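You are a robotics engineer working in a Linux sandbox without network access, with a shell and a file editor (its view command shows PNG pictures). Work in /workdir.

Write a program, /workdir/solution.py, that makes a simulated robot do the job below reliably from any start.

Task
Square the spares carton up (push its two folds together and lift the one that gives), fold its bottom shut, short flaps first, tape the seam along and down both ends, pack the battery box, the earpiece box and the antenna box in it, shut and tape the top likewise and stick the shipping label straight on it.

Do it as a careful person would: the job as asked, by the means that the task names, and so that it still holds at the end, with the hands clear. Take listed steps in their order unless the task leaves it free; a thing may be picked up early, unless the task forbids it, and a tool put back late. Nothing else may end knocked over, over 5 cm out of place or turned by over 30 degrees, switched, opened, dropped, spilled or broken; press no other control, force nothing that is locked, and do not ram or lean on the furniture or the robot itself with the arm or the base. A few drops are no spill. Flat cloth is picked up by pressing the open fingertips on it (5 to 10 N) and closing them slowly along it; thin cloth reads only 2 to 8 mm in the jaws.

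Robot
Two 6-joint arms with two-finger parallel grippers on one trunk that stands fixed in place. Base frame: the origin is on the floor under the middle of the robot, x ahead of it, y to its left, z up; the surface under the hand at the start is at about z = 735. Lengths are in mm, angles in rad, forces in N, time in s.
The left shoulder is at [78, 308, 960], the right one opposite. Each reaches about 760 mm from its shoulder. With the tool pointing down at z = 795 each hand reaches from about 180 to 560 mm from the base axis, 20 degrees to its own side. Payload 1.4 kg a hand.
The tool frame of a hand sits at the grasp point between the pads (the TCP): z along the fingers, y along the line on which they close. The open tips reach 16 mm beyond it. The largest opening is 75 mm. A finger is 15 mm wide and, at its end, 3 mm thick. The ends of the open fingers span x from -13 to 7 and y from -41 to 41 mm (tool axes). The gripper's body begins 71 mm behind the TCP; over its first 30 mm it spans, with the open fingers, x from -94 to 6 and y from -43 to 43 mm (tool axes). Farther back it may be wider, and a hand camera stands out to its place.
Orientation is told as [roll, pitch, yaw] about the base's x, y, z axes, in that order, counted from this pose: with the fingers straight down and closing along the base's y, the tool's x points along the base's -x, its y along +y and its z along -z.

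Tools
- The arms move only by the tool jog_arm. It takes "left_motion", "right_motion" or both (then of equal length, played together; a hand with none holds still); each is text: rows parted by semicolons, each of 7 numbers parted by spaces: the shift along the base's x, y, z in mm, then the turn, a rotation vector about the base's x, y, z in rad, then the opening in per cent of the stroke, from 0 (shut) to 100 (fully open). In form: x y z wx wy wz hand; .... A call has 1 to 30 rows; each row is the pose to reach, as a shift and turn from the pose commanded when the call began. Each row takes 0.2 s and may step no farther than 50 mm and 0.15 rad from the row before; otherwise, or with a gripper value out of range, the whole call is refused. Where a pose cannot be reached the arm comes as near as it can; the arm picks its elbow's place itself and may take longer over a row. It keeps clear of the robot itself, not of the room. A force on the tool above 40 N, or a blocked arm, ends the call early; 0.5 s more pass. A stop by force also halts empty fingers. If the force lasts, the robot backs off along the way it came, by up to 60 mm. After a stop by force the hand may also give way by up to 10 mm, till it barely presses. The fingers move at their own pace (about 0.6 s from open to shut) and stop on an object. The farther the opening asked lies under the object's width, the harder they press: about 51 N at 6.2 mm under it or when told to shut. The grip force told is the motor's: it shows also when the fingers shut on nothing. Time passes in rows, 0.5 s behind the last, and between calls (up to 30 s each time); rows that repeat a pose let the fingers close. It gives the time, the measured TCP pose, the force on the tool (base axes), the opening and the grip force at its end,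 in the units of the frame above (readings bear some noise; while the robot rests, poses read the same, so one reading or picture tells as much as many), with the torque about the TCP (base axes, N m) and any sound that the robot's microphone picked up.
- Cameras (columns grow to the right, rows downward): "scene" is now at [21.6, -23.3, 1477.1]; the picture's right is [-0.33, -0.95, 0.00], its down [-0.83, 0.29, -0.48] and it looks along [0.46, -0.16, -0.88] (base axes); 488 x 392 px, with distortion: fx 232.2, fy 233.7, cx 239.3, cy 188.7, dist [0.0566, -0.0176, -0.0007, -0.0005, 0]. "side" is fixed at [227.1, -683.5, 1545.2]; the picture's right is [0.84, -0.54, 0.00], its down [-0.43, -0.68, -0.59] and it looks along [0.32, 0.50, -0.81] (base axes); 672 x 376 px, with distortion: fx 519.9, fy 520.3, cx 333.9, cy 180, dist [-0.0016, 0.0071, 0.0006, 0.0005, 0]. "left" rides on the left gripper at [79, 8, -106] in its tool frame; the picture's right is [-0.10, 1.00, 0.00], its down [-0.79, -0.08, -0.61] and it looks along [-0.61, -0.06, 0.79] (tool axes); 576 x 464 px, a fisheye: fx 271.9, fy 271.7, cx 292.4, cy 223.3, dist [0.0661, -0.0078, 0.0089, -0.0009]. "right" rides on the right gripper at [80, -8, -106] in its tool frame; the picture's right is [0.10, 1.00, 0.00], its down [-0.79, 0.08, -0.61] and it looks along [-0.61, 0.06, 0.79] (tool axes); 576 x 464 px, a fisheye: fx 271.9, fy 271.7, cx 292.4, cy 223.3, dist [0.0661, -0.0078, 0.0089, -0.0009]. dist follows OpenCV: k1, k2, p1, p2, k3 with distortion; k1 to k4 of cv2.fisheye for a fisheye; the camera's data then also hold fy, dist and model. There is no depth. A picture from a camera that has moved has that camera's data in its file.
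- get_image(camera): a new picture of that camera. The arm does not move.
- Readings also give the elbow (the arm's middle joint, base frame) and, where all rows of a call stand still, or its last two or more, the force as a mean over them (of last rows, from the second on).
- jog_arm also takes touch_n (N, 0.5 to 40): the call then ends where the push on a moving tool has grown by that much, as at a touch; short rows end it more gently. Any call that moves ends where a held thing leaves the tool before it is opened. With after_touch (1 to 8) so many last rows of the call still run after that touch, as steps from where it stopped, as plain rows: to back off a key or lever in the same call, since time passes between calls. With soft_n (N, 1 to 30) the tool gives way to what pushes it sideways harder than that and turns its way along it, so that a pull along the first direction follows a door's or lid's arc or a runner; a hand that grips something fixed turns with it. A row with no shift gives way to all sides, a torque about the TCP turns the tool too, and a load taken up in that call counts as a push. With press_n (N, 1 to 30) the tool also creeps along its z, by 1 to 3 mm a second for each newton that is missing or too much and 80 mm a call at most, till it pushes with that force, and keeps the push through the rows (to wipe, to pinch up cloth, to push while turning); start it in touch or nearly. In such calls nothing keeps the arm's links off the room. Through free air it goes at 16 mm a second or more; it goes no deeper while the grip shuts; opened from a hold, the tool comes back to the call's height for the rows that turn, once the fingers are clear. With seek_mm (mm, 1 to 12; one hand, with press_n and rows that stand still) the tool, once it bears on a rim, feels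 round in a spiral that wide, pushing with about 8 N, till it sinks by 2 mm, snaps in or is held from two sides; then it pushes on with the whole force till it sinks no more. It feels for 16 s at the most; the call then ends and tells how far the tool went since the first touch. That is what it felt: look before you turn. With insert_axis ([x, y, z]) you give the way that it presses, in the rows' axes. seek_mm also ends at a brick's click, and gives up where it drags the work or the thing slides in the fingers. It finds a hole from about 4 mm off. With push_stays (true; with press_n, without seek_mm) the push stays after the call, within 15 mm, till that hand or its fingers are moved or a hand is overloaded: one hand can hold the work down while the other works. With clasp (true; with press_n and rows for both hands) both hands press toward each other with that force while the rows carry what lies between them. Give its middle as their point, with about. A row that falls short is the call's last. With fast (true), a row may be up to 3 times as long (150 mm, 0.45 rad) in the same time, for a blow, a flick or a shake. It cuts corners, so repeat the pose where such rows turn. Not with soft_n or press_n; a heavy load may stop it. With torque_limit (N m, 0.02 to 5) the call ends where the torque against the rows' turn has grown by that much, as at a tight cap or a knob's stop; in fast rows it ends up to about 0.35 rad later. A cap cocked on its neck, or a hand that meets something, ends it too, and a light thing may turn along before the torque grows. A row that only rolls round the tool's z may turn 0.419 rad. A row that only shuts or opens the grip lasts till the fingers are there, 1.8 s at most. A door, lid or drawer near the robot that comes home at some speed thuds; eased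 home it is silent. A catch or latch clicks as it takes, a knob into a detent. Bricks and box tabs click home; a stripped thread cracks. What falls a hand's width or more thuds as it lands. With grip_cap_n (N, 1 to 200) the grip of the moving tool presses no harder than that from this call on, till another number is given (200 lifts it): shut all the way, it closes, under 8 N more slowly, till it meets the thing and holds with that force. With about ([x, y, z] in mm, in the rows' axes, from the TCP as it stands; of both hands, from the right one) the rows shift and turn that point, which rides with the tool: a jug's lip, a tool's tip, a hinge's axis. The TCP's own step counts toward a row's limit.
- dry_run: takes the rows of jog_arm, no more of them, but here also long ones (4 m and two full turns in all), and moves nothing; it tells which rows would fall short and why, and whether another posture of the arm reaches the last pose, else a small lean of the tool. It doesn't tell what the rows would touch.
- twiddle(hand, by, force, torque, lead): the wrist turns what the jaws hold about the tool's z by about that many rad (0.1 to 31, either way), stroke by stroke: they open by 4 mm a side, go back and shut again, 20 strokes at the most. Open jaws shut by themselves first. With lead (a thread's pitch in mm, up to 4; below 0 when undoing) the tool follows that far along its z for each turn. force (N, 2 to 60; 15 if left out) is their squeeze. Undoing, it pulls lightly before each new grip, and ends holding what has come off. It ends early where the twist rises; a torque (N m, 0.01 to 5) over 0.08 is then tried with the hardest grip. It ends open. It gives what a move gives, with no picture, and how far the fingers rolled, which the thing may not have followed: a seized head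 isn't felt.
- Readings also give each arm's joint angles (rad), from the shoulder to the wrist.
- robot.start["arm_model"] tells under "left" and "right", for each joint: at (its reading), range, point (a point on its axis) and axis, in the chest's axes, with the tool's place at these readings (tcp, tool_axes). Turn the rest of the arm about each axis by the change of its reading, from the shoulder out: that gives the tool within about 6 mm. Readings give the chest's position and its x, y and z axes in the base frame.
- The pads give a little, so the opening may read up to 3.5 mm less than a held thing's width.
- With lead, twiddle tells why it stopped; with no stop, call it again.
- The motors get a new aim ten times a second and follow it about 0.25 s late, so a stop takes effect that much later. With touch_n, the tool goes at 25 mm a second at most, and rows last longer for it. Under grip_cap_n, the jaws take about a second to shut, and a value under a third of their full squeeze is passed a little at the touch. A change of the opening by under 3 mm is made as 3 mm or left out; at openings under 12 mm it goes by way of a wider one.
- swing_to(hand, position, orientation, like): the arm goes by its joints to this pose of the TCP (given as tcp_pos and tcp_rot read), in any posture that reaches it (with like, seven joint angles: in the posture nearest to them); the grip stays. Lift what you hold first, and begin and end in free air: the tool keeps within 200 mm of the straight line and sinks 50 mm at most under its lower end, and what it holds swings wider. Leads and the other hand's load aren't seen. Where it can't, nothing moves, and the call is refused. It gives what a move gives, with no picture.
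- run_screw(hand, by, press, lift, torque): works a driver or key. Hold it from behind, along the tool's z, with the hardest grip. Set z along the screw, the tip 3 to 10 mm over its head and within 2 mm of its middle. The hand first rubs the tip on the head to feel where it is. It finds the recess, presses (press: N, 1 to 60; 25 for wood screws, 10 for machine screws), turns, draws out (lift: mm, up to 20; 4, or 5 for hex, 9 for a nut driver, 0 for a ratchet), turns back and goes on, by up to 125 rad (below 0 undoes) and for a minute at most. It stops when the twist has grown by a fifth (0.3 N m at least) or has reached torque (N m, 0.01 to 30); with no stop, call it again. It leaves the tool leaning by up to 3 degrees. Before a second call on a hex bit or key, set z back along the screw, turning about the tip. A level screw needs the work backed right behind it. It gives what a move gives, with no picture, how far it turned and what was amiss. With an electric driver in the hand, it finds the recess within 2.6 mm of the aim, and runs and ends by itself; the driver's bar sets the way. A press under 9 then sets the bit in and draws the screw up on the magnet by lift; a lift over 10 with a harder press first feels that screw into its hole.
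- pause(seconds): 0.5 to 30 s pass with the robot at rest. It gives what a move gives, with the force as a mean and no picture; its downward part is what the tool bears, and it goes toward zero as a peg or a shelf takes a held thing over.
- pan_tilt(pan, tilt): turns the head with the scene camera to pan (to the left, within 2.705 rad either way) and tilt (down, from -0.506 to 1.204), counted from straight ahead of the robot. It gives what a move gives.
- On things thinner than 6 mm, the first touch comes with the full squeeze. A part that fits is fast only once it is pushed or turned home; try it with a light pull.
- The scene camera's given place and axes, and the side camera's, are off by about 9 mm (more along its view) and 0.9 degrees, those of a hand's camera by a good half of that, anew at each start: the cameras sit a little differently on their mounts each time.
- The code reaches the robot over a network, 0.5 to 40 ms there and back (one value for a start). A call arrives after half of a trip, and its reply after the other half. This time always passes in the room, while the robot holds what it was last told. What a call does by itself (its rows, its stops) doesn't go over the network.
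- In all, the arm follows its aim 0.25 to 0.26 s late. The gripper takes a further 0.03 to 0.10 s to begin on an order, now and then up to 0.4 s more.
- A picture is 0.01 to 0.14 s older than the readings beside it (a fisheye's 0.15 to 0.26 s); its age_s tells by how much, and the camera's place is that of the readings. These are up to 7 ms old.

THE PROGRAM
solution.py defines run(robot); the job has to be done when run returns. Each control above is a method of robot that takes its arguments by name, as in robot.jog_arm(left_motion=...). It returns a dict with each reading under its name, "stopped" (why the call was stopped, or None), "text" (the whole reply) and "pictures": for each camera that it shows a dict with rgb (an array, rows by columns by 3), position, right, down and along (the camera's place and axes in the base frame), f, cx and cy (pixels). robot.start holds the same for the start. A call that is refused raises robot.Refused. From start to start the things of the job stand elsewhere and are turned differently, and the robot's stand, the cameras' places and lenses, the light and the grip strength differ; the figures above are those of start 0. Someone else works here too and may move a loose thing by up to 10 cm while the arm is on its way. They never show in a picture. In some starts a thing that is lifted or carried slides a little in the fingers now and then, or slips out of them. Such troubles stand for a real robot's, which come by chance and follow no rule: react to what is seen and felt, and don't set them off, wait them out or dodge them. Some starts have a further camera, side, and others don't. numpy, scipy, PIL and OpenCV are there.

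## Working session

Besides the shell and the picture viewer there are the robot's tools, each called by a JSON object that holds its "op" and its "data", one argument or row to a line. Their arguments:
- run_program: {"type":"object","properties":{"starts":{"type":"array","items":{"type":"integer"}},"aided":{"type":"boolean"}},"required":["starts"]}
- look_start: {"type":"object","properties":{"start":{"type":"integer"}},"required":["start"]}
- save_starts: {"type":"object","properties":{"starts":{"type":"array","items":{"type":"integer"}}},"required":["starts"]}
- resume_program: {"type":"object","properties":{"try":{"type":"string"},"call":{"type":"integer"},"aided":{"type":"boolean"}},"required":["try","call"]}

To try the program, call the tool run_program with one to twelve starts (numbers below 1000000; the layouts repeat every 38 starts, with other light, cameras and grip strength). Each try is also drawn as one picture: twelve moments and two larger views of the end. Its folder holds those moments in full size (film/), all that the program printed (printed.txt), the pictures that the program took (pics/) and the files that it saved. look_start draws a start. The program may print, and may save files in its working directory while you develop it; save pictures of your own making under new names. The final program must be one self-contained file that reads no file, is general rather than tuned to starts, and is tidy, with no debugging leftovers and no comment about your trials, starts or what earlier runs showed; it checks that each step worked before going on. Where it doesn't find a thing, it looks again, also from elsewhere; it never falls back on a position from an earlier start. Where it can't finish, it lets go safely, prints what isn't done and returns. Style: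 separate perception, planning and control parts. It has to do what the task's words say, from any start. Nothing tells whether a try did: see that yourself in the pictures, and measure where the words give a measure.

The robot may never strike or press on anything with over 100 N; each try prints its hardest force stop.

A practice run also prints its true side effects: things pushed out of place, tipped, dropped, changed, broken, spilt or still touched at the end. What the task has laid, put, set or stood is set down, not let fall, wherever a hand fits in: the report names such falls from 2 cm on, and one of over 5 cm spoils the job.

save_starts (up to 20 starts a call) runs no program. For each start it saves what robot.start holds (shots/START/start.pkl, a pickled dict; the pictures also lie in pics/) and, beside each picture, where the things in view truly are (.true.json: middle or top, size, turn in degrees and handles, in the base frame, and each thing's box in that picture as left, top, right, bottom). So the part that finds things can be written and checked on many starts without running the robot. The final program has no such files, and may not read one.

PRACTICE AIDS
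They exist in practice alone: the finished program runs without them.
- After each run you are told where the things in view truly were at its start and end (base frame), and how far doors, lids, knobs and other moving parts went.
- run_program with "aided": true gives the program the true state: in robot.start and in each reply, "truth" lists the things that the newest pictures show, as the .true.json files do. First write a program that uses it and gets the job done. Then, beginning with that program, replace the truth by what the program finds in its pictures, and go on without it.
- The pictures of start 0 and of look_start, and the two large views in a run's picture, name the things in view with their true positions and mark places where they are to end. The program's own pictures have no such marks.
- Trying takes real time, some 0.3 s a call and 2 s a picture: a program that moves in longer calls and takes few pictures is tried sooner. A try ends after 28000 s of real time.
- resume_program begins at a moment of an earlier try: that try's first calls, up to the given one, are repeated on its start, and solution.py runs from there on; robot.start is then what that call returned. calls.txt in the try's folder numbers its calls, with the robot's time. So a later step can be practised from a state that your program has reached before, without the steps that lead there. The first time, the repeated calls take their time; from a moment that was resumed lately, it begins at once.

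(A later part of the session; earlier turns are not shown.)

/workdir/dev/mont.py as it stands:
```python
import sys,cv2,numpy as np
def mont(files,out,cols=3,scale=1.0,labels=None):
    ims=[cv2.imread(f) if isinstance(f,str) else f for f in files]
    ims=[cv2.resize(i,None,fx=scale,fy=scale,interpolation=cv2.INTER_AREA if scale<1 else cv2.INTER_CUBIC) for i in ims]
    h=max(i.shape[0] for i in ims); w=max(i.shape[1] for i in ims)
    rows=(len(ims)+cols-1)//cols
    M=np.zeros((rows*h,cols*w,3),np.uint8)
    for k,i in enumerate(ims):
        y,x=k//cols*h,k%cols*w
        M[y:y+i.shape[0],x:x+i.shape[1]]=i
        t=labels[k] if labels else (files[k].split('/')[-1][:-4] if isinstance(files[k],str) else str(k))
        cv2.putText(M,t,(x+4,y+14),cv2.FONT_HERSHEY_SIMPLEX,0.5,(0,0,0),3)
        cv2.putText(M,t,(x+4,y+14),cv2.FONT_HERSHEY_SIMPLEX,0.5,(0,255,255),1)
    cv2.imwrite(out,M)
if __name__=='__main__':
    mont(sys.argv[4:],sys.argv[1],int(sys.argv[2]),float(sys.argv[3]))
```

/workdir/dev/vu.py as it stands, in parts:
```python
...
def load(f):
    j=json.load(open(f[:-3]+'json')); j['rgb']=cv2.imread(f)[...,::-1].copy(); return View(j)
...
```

{"op": "run_program", "data": {
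  "starts": [14],
  "aided": true
}}

```text
start 14: the program ran to its end; ended at 9 s after 12 calls; force stops 0; side effects: ship gun is still touched; picture: runs/016_start14/film.png
truly, at the start (base frame, mm): spares carton middle [450.0, -95.0, 737.0], turned -90.0 degrees; battery box middle [361.0, 78.0, 749.0], turned -26.0 degrees; spares carton inside top [405.0, -95.0, 823.0], turned -90.0 degrees; earpiece box middle [301.0, 179.0, 751.0], turned 46.0 degrees; antenna box middle [401.0, 253.0, 748.0], turned -83.0 degrees; shipping label middle [600.0, 150.0, 810.0], turned -90.0 degrees; spares carton front bottom flap middle [356.0, -95.0, 737.0], turned to 0.0 degrees (shut 90.0, open 0.0); spares carton left bottom flap middle [360.0, -60.0, 744.0], turned to 0.0 degrees (shut 90.0, open 0.0); spares carton back bottom flap middle [356.0, -265.0, 747.0], turned to 0.0 degrees (shut 90.0, open 0.0); spares carton left wall middle [450.0, -60.0, 744.0], turned to 2.0 degrees (shut 90.0, open 0.0); spares carton right bottom flap middle [360.0, -300.0, 740.0], turned to -0.0 degrees (shut 90.0, open 0.0); spares carton back wall middle [450.0, -265.0, 747.0], turned to 178.0 degrees (shut 90.0, open 0.0); spares carton right wall middle [450.0, -300.0, 740.0], turned to 2.0 degrees (shut 90.0, open 0.0); label feeder middle [626.0, 150.0, 772.0], turned -90.0 degrees; spares carton left top flap middle [540.0, -60.0, 744.0], turned to 0.0 degrees (shut 90.0, open 0.0); spares carton front top flap middle [544.0, -95.0, 737.0], turned to 0.0 degrees (shut 90.0, open 0.0)
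truly, at the end (base frame, mm): spares carton middle [450.0, -95.0, 737.0], turned -90.0 degrees; battery box middle [361.0, 78.0, 749.0], turned -26.0 degrees; spares carton inside top [405.0, -95.0, 823.0], turned -90.0 degrees; earpiece box middle [301.0, 179.0, 751.0], turned 46.0 degrees; antenna box middle [401.0, 253.0, 748.0], turned -83.0 degrees; shipping label middle [600.0, 150.0, 810.0], turned -90.0 degrees; red tape gun middle [444.0, -500.0, 836.0], turned 10.0 degrees; spares carton right bottom flap middle [360.0, -300.0, 740.0], turned to -0.0 degrees (shut 90.0, open 0.0); spares carton right wall middle [450.0, -300.0, 740.0], turned to 2.0 degrees (shut 90.0, open 0.0); spares carton back bottom flap middle [356.0, -265.0, 747.0], turned to 0.0 degrees (shut 90.0, open 0.0); spares carton back wall middle [450.0, -265.0, 747.0], turned to 178.0 degrees (shut 90.0, open 0.0); spares carton back top flap middle [544.0, -265.0, 747.0], turned to 0.0 degrees (shut 90.0, open 0.0); label feeder middle [626.0, 150.0, 772.0], turned -90.0 degrees; spares carton left bottom flap middle [360.0, -60.0, 744.0], turned to 0.0 degrees (shut 90.0, open 0.0); spares carton left wall middle [450.0, -60.0, 744.0], turned to 2.0 degrees (shut 90.0, open 0.0); spares carton front bottom flap middle [356.0, -95.0, 737.0], turned to 0.0 degrees (shut 90.0, open 0.0)
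truly, parts that move: spares carton front bottom flap turns from 90 (shut) to 0 (open) degrees: 0 at the start, 0 to 0 on the way, 0 at the end; spares carton left bottom flap turns from 90 (shut) to 0 (open) degrees: 0 at the start, 0 to 0 on the way, 0 at the end; spares carton back bottom flap turns from 90 (shut) to 0 (open) degrees: 0 at the start, 0 to 0 on the way, 0 at the end; spares carton left wall turns from 90 (shut) to 0 (open) degrees: 2 at the start, 2 to 2 on the way, 2 at the end; spares carton right bottom flap turns from 90 (shut) to 0 (open) degrees: -0 at the start, -0 to -0 on the way, -0 at the end; spares carton back wall turns from 90 (shut) to 0 (open) degrees: 178 at the start, 178 to 178 on the way, 178 at the end; spares carton right wall turns from 90 (shut) to 0 (open) degrees: 2 at the start, 2 to 2 on the way, 2 at the end; spares carton left top flap turns from 90 (shut) to 0 (open) degrees: 0 at the start, 0 to 0 on the way, 0 at the end
```

```bash
cd /workdir; d=$(ls -d runs/* | tail -1); cut -c1-300 $d/log.txt; python3 dev/mont.py v/a.png 3 0.8 $(ls $d/pics/*.png | tail -n 6)
```

```text
#1 t3   R [ 330 -520  930] F[0 1 0] w45.1  
#2 pic right
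{'name': 'red tape gun', 'centre': [464.0, -516.0, 764.0], 'size': [307.0, 125.0, 58.0], 'yaw': 10.0, 'tilt': 0, 'foot_top_z': [735.0, 793.0], 'handles': [[375.0, -549.0, 764.0]]}
#3 t4   R [ 414 -541  834] F[ 0 -1  3] w45.1  
#4 pic right
#5 t6   R [ 414 -543  762] F[ 0 -1  3] w45.1  
#6 pic right
#7 t7   R [ 415 -546  763] F[-1  1  1] w21.9  
#8 pic right
#9 t9   R [ 397 -534  839] F[-2  0 -7] w21.9  
wrench [  1.4  -2.1   5.4 474.4 295.  254.1] {'name': 'red tape gun', 'centre': [444.0, -500.0, 836.0], 'size': [307.0, 125.0, 58.0], 'yaw': 10.0, 'tilt': 5, 'foot_top_z': [793.0, 879.0], 'handles': [[354.0, -533.0, 842.0]]} [  3.2 -40.5   7.1] [  0. -45.  10.]
#10 pic right
#11 pic side
#12 pic scene
{'name': 'red tape gun', 'centre': [444.0, -500.0, 836.0], 'size': [307.0, 125.0, 58.0], 'yaw': 10.0, 'tilt': 5, 'foot_top_z': [793.0, 879.0], 'handles': [[354.0, -533.0, 842.0]]}
```

View /workdir/v/a.png

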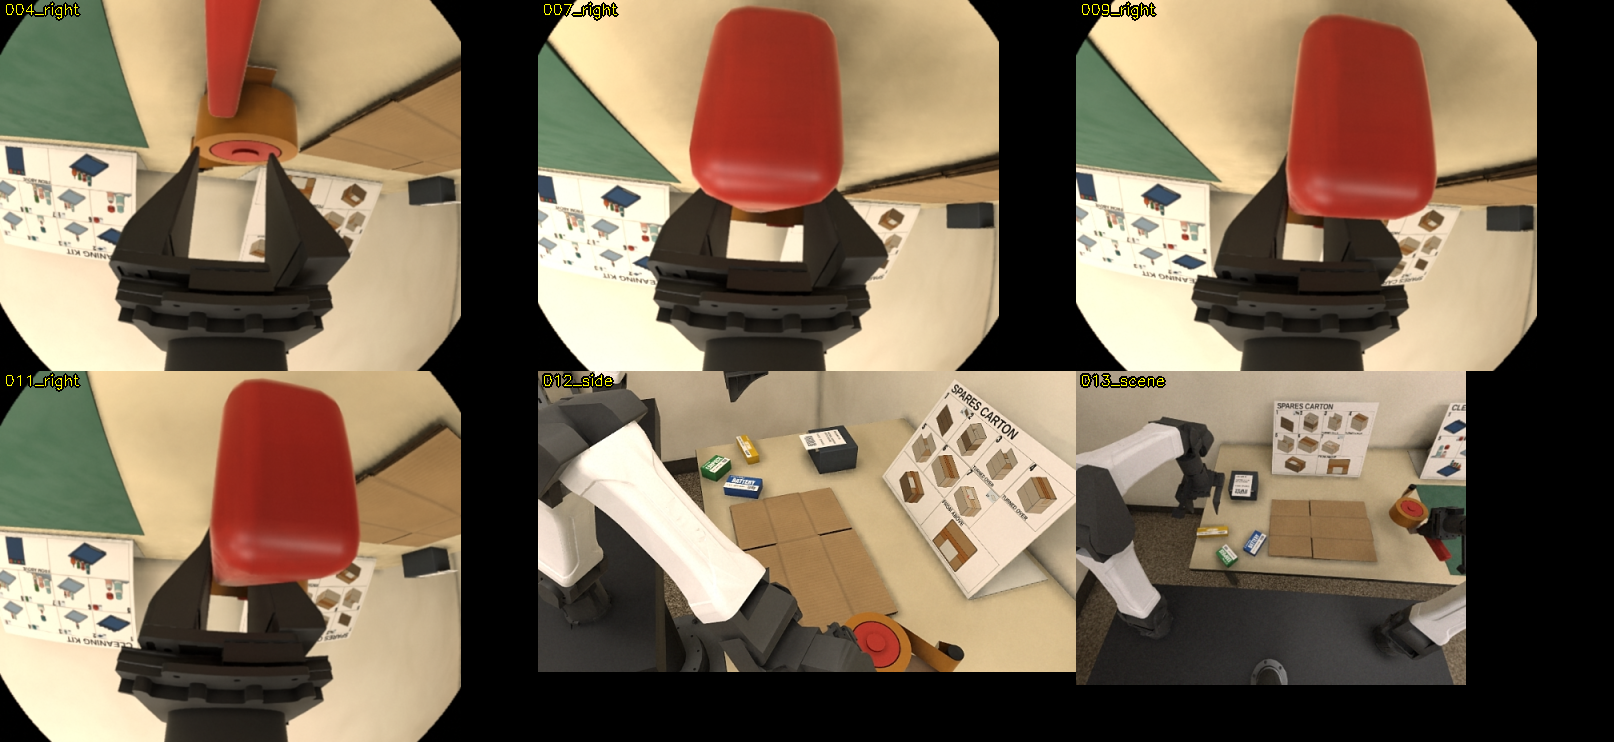

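```bash
cd /workdir; ls; ls dev runs; cat solution.py
```

```text
dev
pics
runs
shots
solution.py
start0
v
dev:
__pycache__
cam.py
ctl.py
dbg.py
fake.py
k0.py
kin.py
mont.py
stiff.py
vu.py

runs:
003_start23
004_start23
005_start23
006_start4
007_start4
008_start14
009_start14
010_start14
011_start14
012_start14
013_start14
014_start14
015_start14
016_start14
import sys
sys.path.insert(0,'/workdir/dev')
from dbg import *
from ctl import *
def run(robot):
    robot=Spy(robot); B=Body(robot); watch(B)
    B.travel(right=Aim(vec(330,-520,930),ry(-0.5)@DOWN,60))
    B.look('right')
    T=robot.truth['red tape gun']; log(T)
    G=rz(np.radians(T['yaw'])); g0=vec(*T['centre'])
    b=np.radians(45)
    R=G@ry(-b)@DOWN; p=g0+G@vec(-54,-17,-4)
    B.travel(right=Aim(p+EZ*70,R))
    B.look('right')
    B.go(right=Aim(p),step=12)
    B.look('right')
    B.jaws(right=0)
    B.look('right')
    B.go(right=Aim(p+EZ*100),step=15)
    log('wrench',B.wrench('right'), robot.truth['red tape gun'],np.degrees(B.state['right_tcp_rot']),np.degrees(to_rpy(R)))
    B.look('right');B.look('side');B.look('scene')
    log(robot.truth['red tape gun'])
```

```bash
cd /workdir; cat dev/kin.py dev/cam.py dev/ctl.py dev/dbg.py dev/vu.py dev/mont.py dev/fake.py
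```

```text
import numpy as np
from scipy.spatial.transform import Rotation as Rot

EX, EY, EZ = np.eye(3)
DOWN = np.diag([-1.0, 1.0, -1.0])          # tool axes with the fingers straight down
AHEAD = np.array([[0, 0, 1.0], [0, 1, 0], [-1, 0, 0]])
BASE = {'left': np.array([60.0, 300.0, 960.0]), 'right': np.array([60.0, -300.0, 960.0])}
LIMIT_LO = np.array([-2.58, -1.535, -1.535, -1.535, -1.535, -2.059])
LIMIT_HI = np.array([2.58, 2.059, 1.483, 1.535, 1.535, 2.059])
UPPER, FORE, FORE_BEND = 264.0, np.hypot(245, 60), np.arctan2(60, 245)

def vec(*a): return np.array(a, float)
def unit(v): return np.asarray(v, float) / np.linalg.norm(v)
def rot(axis, angle): return Rot.from_rotvec(unit(axis) * angle).as_matrix()
def rx(a): return rot(EX, a)
def ry(a): return rot(EY, a)
def rz(a): return rot(EZ, a)
def rotvec(R): return Rot.from_matrix(R).as_rotvec()
def from_rpy(rpy): return Rot.from_euler('xyz', rpy).as_matrix() @ DOWN
def to_rpy(R): return Rot.from_matrix(R @ DOWN).as_euler('xyz')

def frame(z, x):
    z = unit(z); x = unit(x - z * (np.asarray(x) @ z))
    return np.column_stack([x, np.cross(z, x), z])

def joints_of(hand, q):
    s = 1 if hand == 'right' else -1
    return vec(s * q[0], q[1], q[3] - np.pi / 2, q[4], s * (q[5] - np.pi / 2), s * q[6])

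def readings_of(hand, a):
    s = 1 if hand == 'right' else -1
    return [s * a[0], a[1], 0.0, a[2] + np.pi / 2, a[3], s * a[4] + np.pi / 2, s * a[5]]

def chain(hand, a):
    R = rz(a[0]); pts = [BASE[hand] + R @ vec(20, 0, 0)]
    for turn, link in ((ry(a[1]), (0, 0, 264)), (ry(a[2]), (245, 0, 60)), (ry(a[3]), (74, 0, 0)),
                       (rz(-a[4]) @ rx(a[5]), (166.3, 0, -44))):
        R = R @ turn
        pts.append(pts[-1] + R @ vec(*link))
    return pts, R @ AHEAD

def fk(hand, a):
    pts, R = chain(hand, a)
    return pts[-1], R

def ik(hand, p, R):
    """Joint angles and the least margin to a limit in rad (below 0: out of reach)."""
    w = p - 166.3 * R[:, 2] - 44 * R[:, 0] - BASE[hand]
    a0 = np.arctan2(w[1], w[0])
    M = rz(-a0) @ R @ AHEAD.T
    a4 = -np.arcsin(np.clip(M[1, 0], -1, 1))
    pitch = np.arctan2(-M[2, 0], M[0, 0])
    a5 = np.arctan2(-M[1, 2], M[1, 1])
    r = np.hypot(w[0], w[1]) - 20 - 74 * np.cos(pitch)
    h = w[2] + 74 * np.sin(pitch)
    d = np.hypot(r, h)
    c = (d * d - UPPER ** 2 - FORE ** 2) / (2 * UPPER * FORE)
    bend = np.arccos(np.clip(c, -1, 1))
    a1 = np.arctan2(r, h) - np.arctan2(FORE * np.sin(bend), UPPER + FORE * np.cos(bend))
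    a2 = bend - np.pi / 2 + FORE_BEND
    a = vec(a0, a1, a2, pitch - a1 - a2, a4, a5)
    margin = min((a - LIMIT_LO).min(), (LIMIT_HI - a).min(), (UPPER + FORE - 8 - d) / 100)
    return a, margin

def jacobian(hand, a):
    """6 x 6: shift of the TCP in mm and turn in rad for a unit turn of each joint."""
    pts, _ = chain(hand, a)
    R1 = rz(a[0]); R4 = R1 @ ry(a[1] + a[2] + a[3])
    axes = [EZ, R1 @ EY, R1 @ EY, R1 @ EY, -R4 @ EZ, R4 @ rz(-a[4]) @ EX]
    at = [BASE[hand], pts[0], pts[1], pts[2], pts[3], pts[3]]
    return np.column_stack([np.r_[np.cross(z, pts[-1] - o), z] for z, o in zip(axes, at)])

def between(a, b, share):
    return a[0] + (b[0] - a[0]) * share, Rot.from_rotvec(rotvec(b[1] @ a[1].T) * share).as_matrix() @ a[1]
import numpy as np, cv2
from kin import *

class View:
    """One picture with its camera: maps between pixels and the base frame."""
    def __init__(self, pic):
        self.rgb = pic.get('rgb')
        self.pos = np.array(pic['position'], float)
        u, _, vt = np.linalg.svd(np.column_stack([pic['right'], pic['down'], pic['along']]))
        self.R = u @ vt
        self.f = vec(pic['f'], pic.get('fy', pic['f']))
        self.c = vec(pic['cx'], pic['cy'])
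        self.dist = np.array(pic.get('dist', np.zeros(5)), float)
        self.fisheye = pic.get('model') == 'fisheye'

    def project(self, pts):
        pts = np.asarray(pts, float)
        q = (pts.reshape(-1, 3) - self.pos) @ self.R
        k = self.dist
        if self.fisheye:
            r = np.hypot(q[:, 0], q[:, 1]) + 1e-9
            t = np.minimum(np.arctan2(r, q[:, 2]), 1.7)
            t2 = t * t
            xy = q[:, :2] * (t * (1 + t2 * (k[0] + t2 * (k[1] + t2 * (k[2] + t2 * k[3])))) / r)[:, None]
        else:
            xy = q[:, :2] / np.maximum(q[:, 2:], 1e-3)
            x, y = xy.T
            r2 = np.minimum(x * x + y * y, 3.5)
            g = 1 + r2 * (k[0] + r2 * (k[1] + r2 * k[4]))
            xy = np.column_stack([x * g + 2 * k[2] * x * y + k[3] * (r2 + 2 * x * x),
                                  y * g + k[2] * (r2 + 2 * y * y) + 2 * k[3] * x * y])
        return (xy * self.f + self.c).reshape(pts.shape[:-1] + (2,))

    def rays(self, px):
        px = np.asarray(px, float)
        xy = (px.reshape(-1, 2) - self.c) / self.f
        k = self.dist
        if self.fisheye:
            d = np.hypot(*xy.T) + 1e-9
            t = d.copy()
            for _ in range(12):
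                t2 = t * t
                t = d / (1 + t2 * (k[0] + t2 * (k[1] + t2 * (k[2] + t2 * k[3]))))
            q = np.column_stack([xy * (np.sin(t) / d)[:, None], np.cos(t)])
        else:
            xy = cv2.undistortPoints(xy[:, None], np.eye(3), k)[:, 0]
            q = np.column_stack([xy, np.ones(len(xy))])
            q /= np.linalg.norm(q, axis=1)[:, None]
        return (q @ self.R.T).reshape(px.shape[:-1] + (3,))

    def on_plane(self, px, z, normal=EZ):
        d = self.rays(px)
        return self.pos + d * ((z - self.pos @ normal) / (d @ normal))[..., None]

    def sample(self, pts, image=None):
        px = self.project(pts).astype(np.float32)
        return cv2.remap(self.rgb if image is None else image, px[..., 0], px[..., 1], cv2.INTER_LINEAR)
import numpy as np
from kin import *
from cam import View

HANDS = ('left', 'right')
STIFFNESS = vec(80, 80, 80, 10, 10, 10) * 1000.0     # N mm / rad
NONE = np.zeros(3)

class Aim:
    """Where a hand is to be (p, R), its opening, and the force it is to exert there."""
    def __init__(self, p=None, R=None, grip=None, push=None):
        self.p, self.R, self.grip, self.push = p, R, grip, push
    def after(self, last):
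        return Aim(*(getattr(last, k) if getattr(self, k) is None else getattr(self, k) for k in ('p', 'R', 'grip', 'push')))

class Body:
    def __init__(self, robot):
        self.robot = robot
        self.state = robot.start
        self.cmd = {h: self.pose(h) for h in HANDS}
        self.aim = {h: Aim(*self.pose(h), min(100.0, self.state[h + '_width'] / 0.749), NONE) for h in HANDS}
        self.load = {h: (0.0, NONE) for h in HANDS}       # weight in N and its middle in tool axes
        self.trim = {h: np.zeros(6) for h in HANDS}

    def pose(self, hand):
        return np.array(self.state[hand + '_tcp_pos'], float), from_rpy(self.state[hand + '_tcp_rot'])
    def width(self, hand): return self.state[hand + '_width']
    def joints(self, hand): return ik(hand, *self.pose(hand))[0]

    def wrench(self, hand):
        """What the hand exerts, from how far its joints are bent off their aim."""
        a = self.joints(hand)
        torque = STIFFNESS * (ik(hand, *self.cmd[hand])[0] - a)
        return np.linalg.solve(jacobian(hand, a).T, torque)

    def force(self, hand):
        a = self.joints(hand)
        weight, middle = self.load[hand]
        J = jacobian(hand, a)
        torque = STIFFNESS * (ik(hand, *self.cmd[hand])[0] - a) - J.T @ np.r_[weight * EZ, np.cross(self.pose(hand)[1] @ middle, weight * EZ)]
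        w = vec(1, 1, 1, 6, 6, 6)
        return np.linalg.lstsq(J[:3].T * w[:, None], torque * w, rcond=None)[0]

    def look(self, camera):
        return View(self.robot.get_image(camera=camera)['pictures'][camera])

    def command(self, hand, aim):
        a, margin = ik(hand, aim.p, aim.R)
        if margin < -0.003:
            raise RuntimeError('%s out of reach %s %s %.2f' % (hand, aim.p, np.degrees(a), margin))
        weight, middle = self.load[hand]
        wrench = np.r_[aim.push + weight * EZ, np.cross(aim.R @ middle, weight * EZ)]
        a = a + jacobian(hand, a).T @ wrench / STIFFNESS + self.trim[hand]
        return fk(hand, np.clip(a, LIMIT_LO + vec(0, 0, 0.25, 0, 0, 0) + 0.01, LIMIT_HI - 0.01))

    def play(self, aims, **options):
        """aims: hand -> list of Aim, one for each 0.2 s; long steps are split."""
        n = max(len(r) for r in aims.values())
        rows = {h: [] for h in aims}
        last = {h: self.cmd[h] for h in aims}
        for i in range(n):
            now = {h: r[min(i, len(r) - 1)] for h, r in aims.items()}
            goal = {h: self.command(h, now[h]) for h in aims}
            parts = 1 + int(max(max(np.linalg.norm(goal[h][0] - last[h][0]) / 48,
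                                    np.linalg.norm(rotvec(goal[h][1] @ last[h][1].T)) / 0.145) for h in aims))
            for h in aims:
                rows[h] += [(*between(last[h], goal[h], k / parts), now[h]) for k in range(1, parts + 1)]
            last = goal
        for i in range(0, len(rows[h]), 30):
            args = {}
            for h, r in rows.items():
                p0, R0 = self.cmd[h]
                args[h + '_motion'] = '; '.join('%.2f %.2f %.2f %.4f %.4f %.4f %.1f' % (
                    *(p - p0), *rotvec(R @ R0.T), aim.grip) for p, R, aim in r[i:i + 30])
            self.state = self.robot.jog_arm(**args, **options)
            cut = self.state['stopped'] or any('out of reach' in k for k in self.state)
            for h, r in rows.items():
                p, R, aim = r[i:i + 30][-1]
                self.cmd[h] = self.pose(h) if cut else (p, R)
                self.aim[h] = Aim(*self.pose(h), aim.grip, NONE) if cut else aim
            if cut:
                return False
        return True

    def go(self, left=None, right=None, step=35.0, turn=0.13, ramp=4.0, **options):
        """Straight moves through lists of Aim; the two hands' lists run in step."""
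        ways = {h: [w] if isinstance(w, Aim) else list(w) for h, w in zip(HANDS, (left, right)) if w is not None}
        last = {h: self.aim[h] for h in ways}
        rows = {h: [] for h in ways}
        for i in range(max(len(w) for w in ways.values())):
            goal = {h: w[min(i, len(w) - 1)].after(last[h]) for h, w in ways.items()}
            n = 1 + int(0.999 * max(max(np.linalg.norm(goal[h].p - last[h].p) / step,
                                        np.linalg.norm(rotvec(goal[h].R @ last[h].R.T)) / turn,
                                        np.linalg.norm(goal[h].push - last[h].push) / ramp) for h in ways))
            for h in ways:
                a, b = last[h], goal[h]
                rows[h] += [Aim(*between((a.p, a.R), (b.p, b.R), k / n), b.grip, a.push + (b.push - a.push) * k / n)
                            for k in range(1, n + 1)]
            last = goal
        return self.play(rows, **options)

    def travel(self, left=None, right=None, step=45.0, turn=0.14):
        """Goes through lists of Aim along straight lines in joint space."""
        ways = {h: [w] if isinstance(w, Aim) else list(w) for h, w in zip(HANDS, (left, right)) if w is not None}
        rows = {}
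        for h, way in ways.items():
            last, rows[h] = self.aim[h], []
            for goal in way:
                goal = goal.after(last)
                self.command(h, goal)
                a0, a1 = ik(h, last.p, last.R)[0], ik(h, goal.p, goal.R)[0]
                fine = [fk(h, a0 + (a1 - a0) * k / 10) for k in range(11)]
                n = 1 + int(10 * max(max(np.linalg.norm(b[0] - a[0]) / step, np.linalg.norm(rotvec(b[1] @ a[1].T)) / turn)
                                     for a, b in zip(fine, fine[1:])))
                rows[h] += [Aim(*fk(h, a0 + (a1 - a0) * k / n), goal.grip, NONE) for k in range(1, n + 1)]
                last = rows[h][-1]
        return self.play(rows)

    def jaws(self, left=None, right=None, **options):
        return self.go(*(None if g is None else Aim(grip=g) for g in (left, right)), **options)
import pickle,os,sys,json,time,traceback,numpy as np
np.set_printoptions(precision=1,suppress=True,linewidth=200)
_f=None
def log(*a):
    global _f
    if _f is None: _f=open('log.txt','a')
    print(*a,file=_f,flush=True)
class Spy:
    """dev wrapper: logs every call"""
    def __init__(s,robot):
        s._r=robot; s.start=robot.start; s.Refused=robot.Refused; s.n=0; s.truth={}; s.hist=open('hist.pkl','ab'); s.last=robot.start
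        s._t(robot.start); s.t0=time.time()
    def _t(s,r):
        for t in r.get('truth') or []: s.truth[t['name']]=t
    def __getattr__(s,name):
        f=getattr(s._r,name)
        def g(**kw):
            s.n+=1
            try: r=f(**kw)
            except s.Refused as e:
                log('#%d %s REFUSED %s'%(s.n,name,e)); raise
            s._t(r)
            if 'left_tcp_pos' in r: s.last=r
            pickle.dump((s.n,name,kw,{k:v for k,v in r.items() if k!='pictures'}),s.hist); s.hist.flush()
            if name!='get_image':
                hs=[h for h in('left','right') if h+'_motion' in kw or kw.get('hand')==h]
                o={k:v for k,v in kw.items() if 'motion' not in k}
                known=('stopped','text','t','truth','pictures','chest position','chest axes','head pan, tilt')
                ex={k:v for k,v in r.items() if k not in known and not any(k==h+x for h in('left','right') for x in('_tcp_pos','_tcp_rot','_wrist_force','_torque','_width','_grip_force','_joint angles','_elbow','_mean force'," joints allow a turn about the tool's z of"))}
                log('#%d t%.0f'%(s.n,r.get('t',0)),name if name!='jog_arm' else '',o or '',*['%s %s F%s w%.1f'%(h[0].upper(),np.array(r[h+'_tcp_pos']).round().astype(int),np.array(r[h+'_wrist_force']).round().astype(int),r[h+'_width']) for h in hs if h+'_tcp_pos' in r],'STOP '+str(r['stopped']) if r.get('stopped') else '',ex or '')
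            else: log('#%d pic %s'%(s.n,kw['camera']))
            return r
        return g
    def carton(s,tag=''):
        T=s.truth
        log(tag,'CARTON',{k.replace('spares carton','').replace(' flap','').strip():(t.get('now') if 'now' in t else (t.get('centre',t.get('top')),t.get('yaw'),t.get('tilt'))) for k,t in T.items() if 'carton' in k})
    def brief(s,tag=''):
        T=s.truth; g=lambda k:T.get('spares carton '+k,{}).get('now','?')
        c=T.get('spares carton',{})
        log('   ',tag,'carton',c.get('centre'),c.get('yaw'),c.get('tilt'),'wall',g('left wall'),g('right wall'),'bot LRFB',[g(k+' bottom flap') for k in('left','right','front','back')],'top',[g(k+' top flap') for k in('left','right','front','back')])
def keep(B,extra=None):
    """remember the controller state after this call, for resume"""
    pickle.dump((B.robot.n,np.array(B.state['left_tcp_pos']+B.state['right_tcp_pos']),B.state['t'],{k:v for k,v in B.__dict__.items() if k not in('robot','state')},B.robot.truth,extra),open('keep.pkl','ab'))
def restore(B,run,call):
    import glob
    f=open(glob.glob('/workdir/runs/'+run+'*')[0]+'/keep.pkl','rb'); got=None
    while True:
        try: k=pickle.load(f)
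        except EOFError: break
        if k[0]==call: got=k
    B.__dict__.update(got[3]); B.robot.truth={**got[4],**B.robot.truth}; B.robot.n=call
    if 'left_tcp_pos' in B.state: log('restore err',np.abs(got[1]-np.array(B.state['left_tcp_pos']+B.state['right_tcp_pos'])).max())
    return got[5]
def watch(B):
    old=B.play
    def play(*a,**k):
        r=old(*a,**k); d=B.__dict__.pop('play'); keep(B); B.play=d; return r
    B.play=play
import sys,glob,json,cv2,pickle,os
sys.path.insert(0,'/workdir/dev')
from cam import *; from mont import mont
np.set_printoptions(precision=1,suppress=True,linewidth=200)
def load(f):
    j=json.load(open(f[:-3]+'json')); j['rgb']=cv2.imread(f)[...,::-1].copy(); return View(j)
def last(): return sorted(glob.glob('/workdir/runs/*'),key=lambda s:int(s.split('/')[-1].split('_')[0]))[-1]
def hist(d):
    f=open(d+'/hist.pkl','rb'); H=[]
    while True:
        try: H.append(pickle.load(f))
        except EOFError: return H
def ortho(V,c,z,size,res=0.5,yaw=0,grid=20):
    """image up = +x, left=+y"""
    a=np.arange(size[0]/2,-size[0]/2,-res); b=np.arange(size[1]/2,-size[1]/2,-res)
    A,Bm=np.meshgrid(a,b,indexing='ij')
    P=np.stack([A,Bm,0*A],-1)@rz(yaw).T+vec(c[0],c[1],z)
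    im=V.sample(P)[...,::-1].copy()
    if grid:
        for g in range(-1000,1000,grid):
            r=int(round((size[0]/2-g)/res)); cc=int(round((size[1]/2-g)/res))
            if 0<=r<im.shape[0]:
                im[r,::4]=(255,255,0); cv2.putText(im,str(g),(0,r),0,0.35,(255,0,0),1)
            if 0<=cc<im.shape[1]:
                im[::4,cc]=(255,255,0); cv2.putText(im,str(g),(cc,im.shape[0]-4),0,0.35,(255,0,0),1)
    return im
import sys,cv2,numpy as np
def mont(files,out,cols=3,scale=1.0,labels=None):
    ims=[cv2.imread(f) if isinstance(f,str) else f for f in files]
    ims=[cv2.resize(i,None,fx=scale,fy=scale,interpolation=cv2.INTER_AREA if scale<1 else cv2.INTER_CUBIC) for i in ims]
    h=max(i.shape[0] for i in ims); w=max(i.shape[1] for i in ims)
    rows=(len(ims)+cols-1)//cols
    M=np.zeros((rows*h,cols*w,3),np.uint8)
    for k,i in enumerate(ims):
        y,x=k//cols*h,k%cols*w
        M[y:y+i.shape[0],x:x+i.shape[1]]=i
        t=labels[k] if labels else (files[k].split('/')[-1][:-4] if isinstance(files[k],str) else str(k))
        cv2.putText(M,t,(x+4,y+14),cv2.FONT_HERSHEY_SIMPLEX,0.5,(0,0,0),3)
        cv2.putText(M,t,(x+4,y+14),cv2.FONT_HERSHEY_SIMPLEX,0.5,(0,255,255),1)
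    cv2.imwrite(out,M)
if __name__=='__main__':
    mont(sys.argv[4:],sys.argv[1],int(sys.argv[2]),float(sys.argv[3]))
"""offline dry test: python3 dev/fake.py START | python3 dev/fake.py TRYDIR CALL(in its hist)"""
import sys,os,pickle,runpy,copy
sys.path.insert(0,'/workdir/dev')
from kin import *
class Fake:
    class Refused(Exception): pass
    def __init__(s,start):
        s.start=start; s.st={k:v for k,v in start.items() if k not in('pictures','arm_model')}; s.st['stopped']=None
    def jog_arm(s,**kw):
        s.st=dict(s.st)
        for h in('left','right'):
            if h+'_motion' not in kw: continue
            rows=np.array([[float(x) for x in r.split()] for r in kw[h+'_motion'].split(';')])
            prev=np.zeros(7)
            for r in rows:
                assert np.linalg.norm(r[:3]-prev[:3])<=50.01 and (Rot.from_rotvec(r[3:6])*Rot.from_rotvec(prev[3:6]).inv()).magnitude()<=0.1501,'step'
                prev=r
            p=np.array(s.st[h+'_tcp_pos'])+r[:3]; R=Rot.from_rotvec(r[3:6]).as_matrix()@from_rpy(s.st[h+'_tcp_rot'])
            s.st[h+'_tcp_pos']=list(p); s.st[h+'_tcp_rot']=list(to_rpy(R)); s.st[h+'_width']=r[6]*.749
            s.st[h+'_joint angles']=readings_of(h,ik(h,p,R)[0])
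        s.st['t']+=0.2*len(rows)+0.5
        return s.st
    def get_image(s,camera): return {'pictures':{camera:s.start['pictures'][camera]}}
    def pause(s,**kw): return s.st
    def pan_tilt(s,**kw): return s.st
if __name__=='__main__':
    if len(sys.argv)==2: 
        import json,glob
        st=pickle.load(open(f'/workdir/shots/{sys.argv[1]}/start.pkl','rb'))
        st['truth']=[t for f in glob.glob(f'/workdir/shots/{sys.argv[1]}/pics/*.true.json') for t in json.load(open(f))['things']]
    else:
        from vu import hist
        import glob
        d=glob.glob('/workdir/runs/'+sys.argv[1]+'*')[0]
        st=pickle.load(open('/workdir/shots/%d/start.pkl'%(int(d.split('start')[1])%38),'rb'))
        for n,name,kw,r in hist(d):
            if n<=int(sys.argv[2]): st.update(r)
    st.setdefault('truth',[]).insert(0,{'name':'red tape gun','centre':[464,-516,764],'yaw':10,'tilt':0})
    os.makedirs('/tmp/fk',exist_ok=True); os.chdir('/tmp/fk')
    for f in('log.txt','hist.pkl'):
        if os.path.exists(f): os.remove(f)
    os.environ['FAKE']='1'
    runpy.run_path('/workdir/solution.py')['run'](Fake(st)); print('fake ok')
```

```bash
cd /workdir; ls runs/016_start14 runs/016_start14/pics runs/016_start14/film; cat runs/016_start14/log.txt; cat runs/016_start14/calls.txt; ls runs/015_start14; cat runs/015_start14/log.txt | head -60; python3 -c "
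import json,glob
for f in glob.glob('shots/14/pics/*.true.json'):
    print(f)
    for t in json.load(open(f))['things']: print({k:v for k,v in t.items() if k!='box'})
    break
"
```

```text
runs/016_start14:
calls.txt
film
film.png
hist.pkl
keep.pkl
log.txt
pics
printed.txt
solution.py

runs/016_start14/film:
00_0s.png
01_0s.png
02_6s.png
03_6s.png
04_6s.png
05_6s.png
06_9s.png
07_9s.png
08_9s.png
09_9s.png
10_9s.png
11_9s.png

runs/016_start14/pics:
000_left.json
000_left.png
000_right.json
000_right.png
000_scene.json
000_scene.png
000_side.json
000_side.png
002_right.json
002_right.png
004_right.json
004_right.png
007_right.json
007_right.png
009_right.json
009_right.png
011_right.json
011_right.png
012_side.json
012_side.png
013_scene.json
013_scene.png
#1 t3   R [ 330 -520  930] F[0 1 0] w45.1  
#2 pic right
{'name': 'red tape gun', 'centre': [464.0, -516.0, 764.0], 'size': [307.0, 125.0, 58.0], 'yaw': 10.0, 'tilt': 0, 'foot_top_z': [735.0, 793.0], 'handles': [[375.0, -549.0, 764.0]]}
#3 t4   R [ 414 -541  834] F[ 0 -1  3] w45.1  
#4 pic right
#5 t6   R [ 414 -543  762] F[ 0 -1  3] w45.1  
#6 pic right
#7 t7   R [ 415 -546  763] F[-1  1  1] w21.9  
#8 pic right
#9 t9   R [ 397 -534  839] F[-2  0 -7] w21.9  
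wrench [  1.4  -2.1   5.4 474.4 295.  254.1] {'name': 'red tape gun', 'centre': [444.0, -500.0, 836.0], 'size': [307.0, 125.0, 58.0], 'yaw': 10.0, 'tilt': 5, 'foot_top_z': [793.0, 879.0], 'handles': [[354.0, -533.0, 842.0]]} [  3.2 -40.5   7.1] [  0. -45.  10.]
#10 pic right
#11 pic side
#12 pic scene
{'name': 'red tape gun', 'centre': [444.0, -500.0, 836.0], 'size': [307.0, 125.0, 58.0], 'yaw': 10.0, 'tilt': 5, 'foot_top_z': [793.0, 879.0], 'handles': [[354.0, -533.0, 842.0]]}
1 2.6 s jog_arm
2 2.6 s get_image
3 4.0 s jog_arm
4 4.0 s get_image
5 5.8 s jog_arm
6 5.8 s get_image
7 6.8 s jog_arm
8 6.8 s get_image
9 8.8 s jog_arm
10 8.8 s get_image
11 8.9 s get_image
12 8.9 s get_image
calls.txt
film
film.png
hist.pkl
keep.pkl
log.txt
pics
printed.txt
solution.py
restore err 0.3999999999999986
#16 t18   L [446  32 751] F[ 3 12  2] w0.0 R [ 446 -373  807] F[  7 -12   1] w0.0  
    22 carton [448.0, -93.0, 737.0] -90.0 0 wall 21.4 21.4 bot LRFB [0.0, -0.0, 0.0, 0.0] top [0.0, -0.0, 0.0, 0.0]
[  0.1 -12.9  -2.5] [ 0.5 13.8 -0.7]
#17 t19   L [447  33 750] F[-3  8  1] w0.0 R [ 446 -364  829] F[-2 -7  1] w0.0  
    32 carton [448.0, -93.0, 737.0] -90.0 0 wall 29.7 29.7 bot LRFB [0.0, -0.0, 0.1, 0.0] top [0.0, -0.0, 0.0, 0.0]
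[ 0.2 -7.3 -2.5] [0.1 7.8 0.6]
#18 t20   L [447  34 750] F[-2  4  2] w0.0 R [ 446 -347  857] F[ 0 -5  2] w0.0  
    45 carton [448.0, -93.0, 737.0] -90.0 0 wall 40.8 40.7 bot LRFB [0.0, -0.0, 0.1, 0.0] top [0.0, -0.0, 0.0, 0.0]
[ 0.3 -4.6 -2.6] [ 0.3  5.5 -0.2]
#19 t22   L [447  35 749] F[-1  2  4] w0.0 R [ 447 -322  883] F[ 0 -6  2] w0.0  
    60 carton [449.0, -94.0, 737.0] -90.0 0 wall 53.2 53.2 bot LRFB [0.0, -0.0, 0.1, 0.0] top [0.0, -0.0, 0.0, 0.0]
[ 0.2 -2.5 -2.5] [ 0.6  5.1 -1.9]
#20 t23   L [447  35 750] F[ 6 -1  3] w0.0 R [ 446 -274  894] F[ 2 -2 -1] w0.0  
    75 carton [448.0, -94.0, 738.0] -90.0 0 wall 72.1 72.1 bot LRFB [0.0, -0.0, 0.1, 0.0] top [0.0, -0.0, 0.0, 0.0]
[ 0.3 -1.8 -2.7] [ 0.1  2.3 -0.2]
#21 t25   L [447  35 749] F[2 0 4] w0.0 R [ 445 -228  900] F[ 0 -2 -1] w0.0  
    90 carton [448.0, -94.0, 738.0] -90.0 1 wall 88.2 88.2 bot LRFB [0.0, -0.0, 0.1, 0.0] top [0.0, -0.0, 0.0, 0.0]
[ 0.3 -1.7 -2.7] [0.  1.6 0.1]
#22 pic side
#23 pic scene
#24 t26   L [448  37 749] F[ 1 -1  2] w0.0 R [ 446 -262  897] F[-2  0 -1] w0.0  
    80 carton [447.0, -94.0, 739.0] -90.0 1 wall 76.1 76.1 bot LRFB [0.0, -0.0, 0.1, 0.0] top [0.0, -0.0, 0.0, 0.0]
[ 0.2 -0.  -2.8] [-0.1  0.7  0. ]
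#25 t27   L [448  37 749] F[1 0 3] w0.0 R [ 446 -291  889] F[-6  0  0] w0.0  
    70 carton [447.0, -94.0, 740.0] -90.0 1 wall 65.8 65.8 bot LRFB [0.0, -0.0, 0.1, 0.0] top [0.0, -0.0, 0.0, 0.0]
[ 0.2  0.  -2.8] [-0.1  0.7  0.1]
#26 t28   L [448  37 749] F[ 1 -1  2] w0.0 R [ 447 -317  877] F[ 5 -1  0] w0.0  
    60 carton [448.0, -94.0, 739.0] -90.0 1 wall 56.1 56.1 bot LRFB [0.0, -0.0, 0.1, 0.0] top [0.0, -0.0, 0.0, 0.0]
[ 0.2  0.1 -2.7] [-0.   0.6  0.1]
#27 t30   L [448  37 749] F[2 1 3] w0.0 R [ 446 -339  861] F[2 0 0] w0.0  
    50 carton [448.0, -93.0, 737.0] -90.0 0 wall 47.4 47.4 bot LRFB [0.0, -0.0, 0.1, 0.0] top [0.0, -0.0, 0.0, 0.0]
[ 0.2  0.  -2.8] [-0.1  0.3  0. ]
#28 t31   L [448  37 749] F[1 1 2] w0.0 R [ 446 -360  839] F[-1  0  0] w0.0  
    40 carton [448.0, -93.0, 737.0] -90.0 0 wall 37.0 37.0 bot LRFB [0.0, -0.0, 0.1, 0.0] top [0.0, -0.0, 0.0, 0.0]
[ 0.2  0.  -2.8] [0.1 0.3 0.1]
#29 pic side
#30 pic scene
shots/14/pics/000_side.true.json
{'name': 'spares carton', 'centre': [450.0, -95.0, 737.0], 'size': [240.0, 101.0, 4.0], 'yaw': -90.0, 'tilt': 0, 'foot_top_z': [735.0, 738.0]}
{'name': 'battery box', 'centre': [361.0, 78.0, 749.0], 'size': [90.0, 52.0, 28.0], 'yaw': -26.0, 'tilt': 0, 'foot_top_z': [735.0, 763.0]}
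{'name': 'spares carton inside', 'top': [405.0, -95.0, 823.0], 'size': [228.0, 158.0], 'yaw': -90.0}
{'name': 'earpiece box', 'centre': [301.0, 179.0, 751.0], 'size': [70.0, 50.0, 32.0], 'yaw': 46.0, 'tilt': 0, 'foot_top_z': [735.0, 767.0]}
{'name': 'antenna box', 'centre': [401.0, 253.0, 748.0], 'size': [120.0, 34.0, 26.0], 'yaw': -83.0, 'tilt': 0, 'foot_top_z': [735.0, 761.0]}
{'name': 'shipping label', 'centre': [600.0, 150.0, 810.0], 'size': [76.0, 114.0, 0.0], 'yaw': -90.0, 'tilt': 0, 'foot_top_z': [809.0, 811.0]}
{'name': 'spares carton front bottom flap', 'centre': [356.0, -95.0, 737.0], 'handles': [[321.0, -56.0, 737.0]], 'moves': 'turns', 'axis': [0.0, 1.0, 0.0], 'pivot': [399.0, -95.0, 737.0], 'now': 0.0, 'shut_open': [90.0, 0.0]}
{'name': 'spares carton left bottom flap', 'centre': [360.0, -60.0, 744.0], 'handles': [[325.0, -87.0, 745.0]], 'moves': 'turns', 'axis': [0.0, -1.0, 0.03], 'pivot': [403.0, -60.0, 744.0], 'now': 0.0, 'shut_open': [90.0, 0.0]}
{'name': 'spares carton back bottom flap', 'centre': [356.0, -265.0, 747.0], 'handles': [[321.0, -304.0, 747.0]], 'moves': 'turns', 'axis': [0.0, -1.0, 0.0], 'pivot': [399.0, -265.0, 747.0], 'now': 0.0, 'shut_open': [90.0, 0.0]}
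{'name': 'spares carton left wall', 'centre': [450.0, -60.0, 744.0], 'moves': 'turns', 'axis': [-1.0, 0.0, 0.0], 'pivot': [450.0, -145.0, 745.0], 'now': 2.0, 'shut_open': [90.0, 0.0]}
{'name': 'spares carton right bottom flap', 'centre': [360.0, -300.0, 740.0], 'handles': [[325.0, -273.0, 739.0]], 'moves': 'turns', 'axis': [0.0, 1.0, -0.03], 'pivot': [403.0, -300.0, 740.0], 'now': -0.0, 'shut_open': [90.0, 0.0]}
{'name': 'spares carton back wall', 'centre': [450.0, -265.0, 747.0], 'moves': 'turns', 'axis': [-1.0, 0.0, 0.0], 'pivot': [450.0, -385.0, 745.0], 'now': 178.0, 'shut_open': [90.0, 0.0]}
{'name': 'spares carton right wall', 'centre': [450.0, -300.0, 740.0], 'moves': 'turns', 'axis': [-1.0, 0.0, 0.0], 'pivot': [450.0, -215.0, 738.0], 'now': 2.0, 'shut_open': [90.0, 0.0]}
{'name': 'label feeder', 'centre': [626.0, 150.0, 772.0], 'size': [120.0, 118.0, 75.0], 'yaw': -90.0, 'tilt': 0, 'foot_top_z': [735.0, 810.0]}
{'name': 'spares carton left top flap', 'centre': [540.0, -60.0, 744.0], 'handles': [[575.0, -60.0, 744.0]], 'moves': 'turns', 'axis': [0.0, 1.0, -0.03], 'pivot': [497.0, -60.0, 744.0], 'now': 0.0, 'shut_open': [90.0, 0.0]}
{'name': 'spares carton front top flap', 'centre': [544.0, -95.0, 737.0], 'handles': [[579.0, -95.0, 737.0]], 'moves': 'turns', 'axis': [0.0, -1.0, 0.0], 'pivot': [501.0, -95.0, 737.0], 'now': 0.0, 'shut_open': [90.0, 0.0]}
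```

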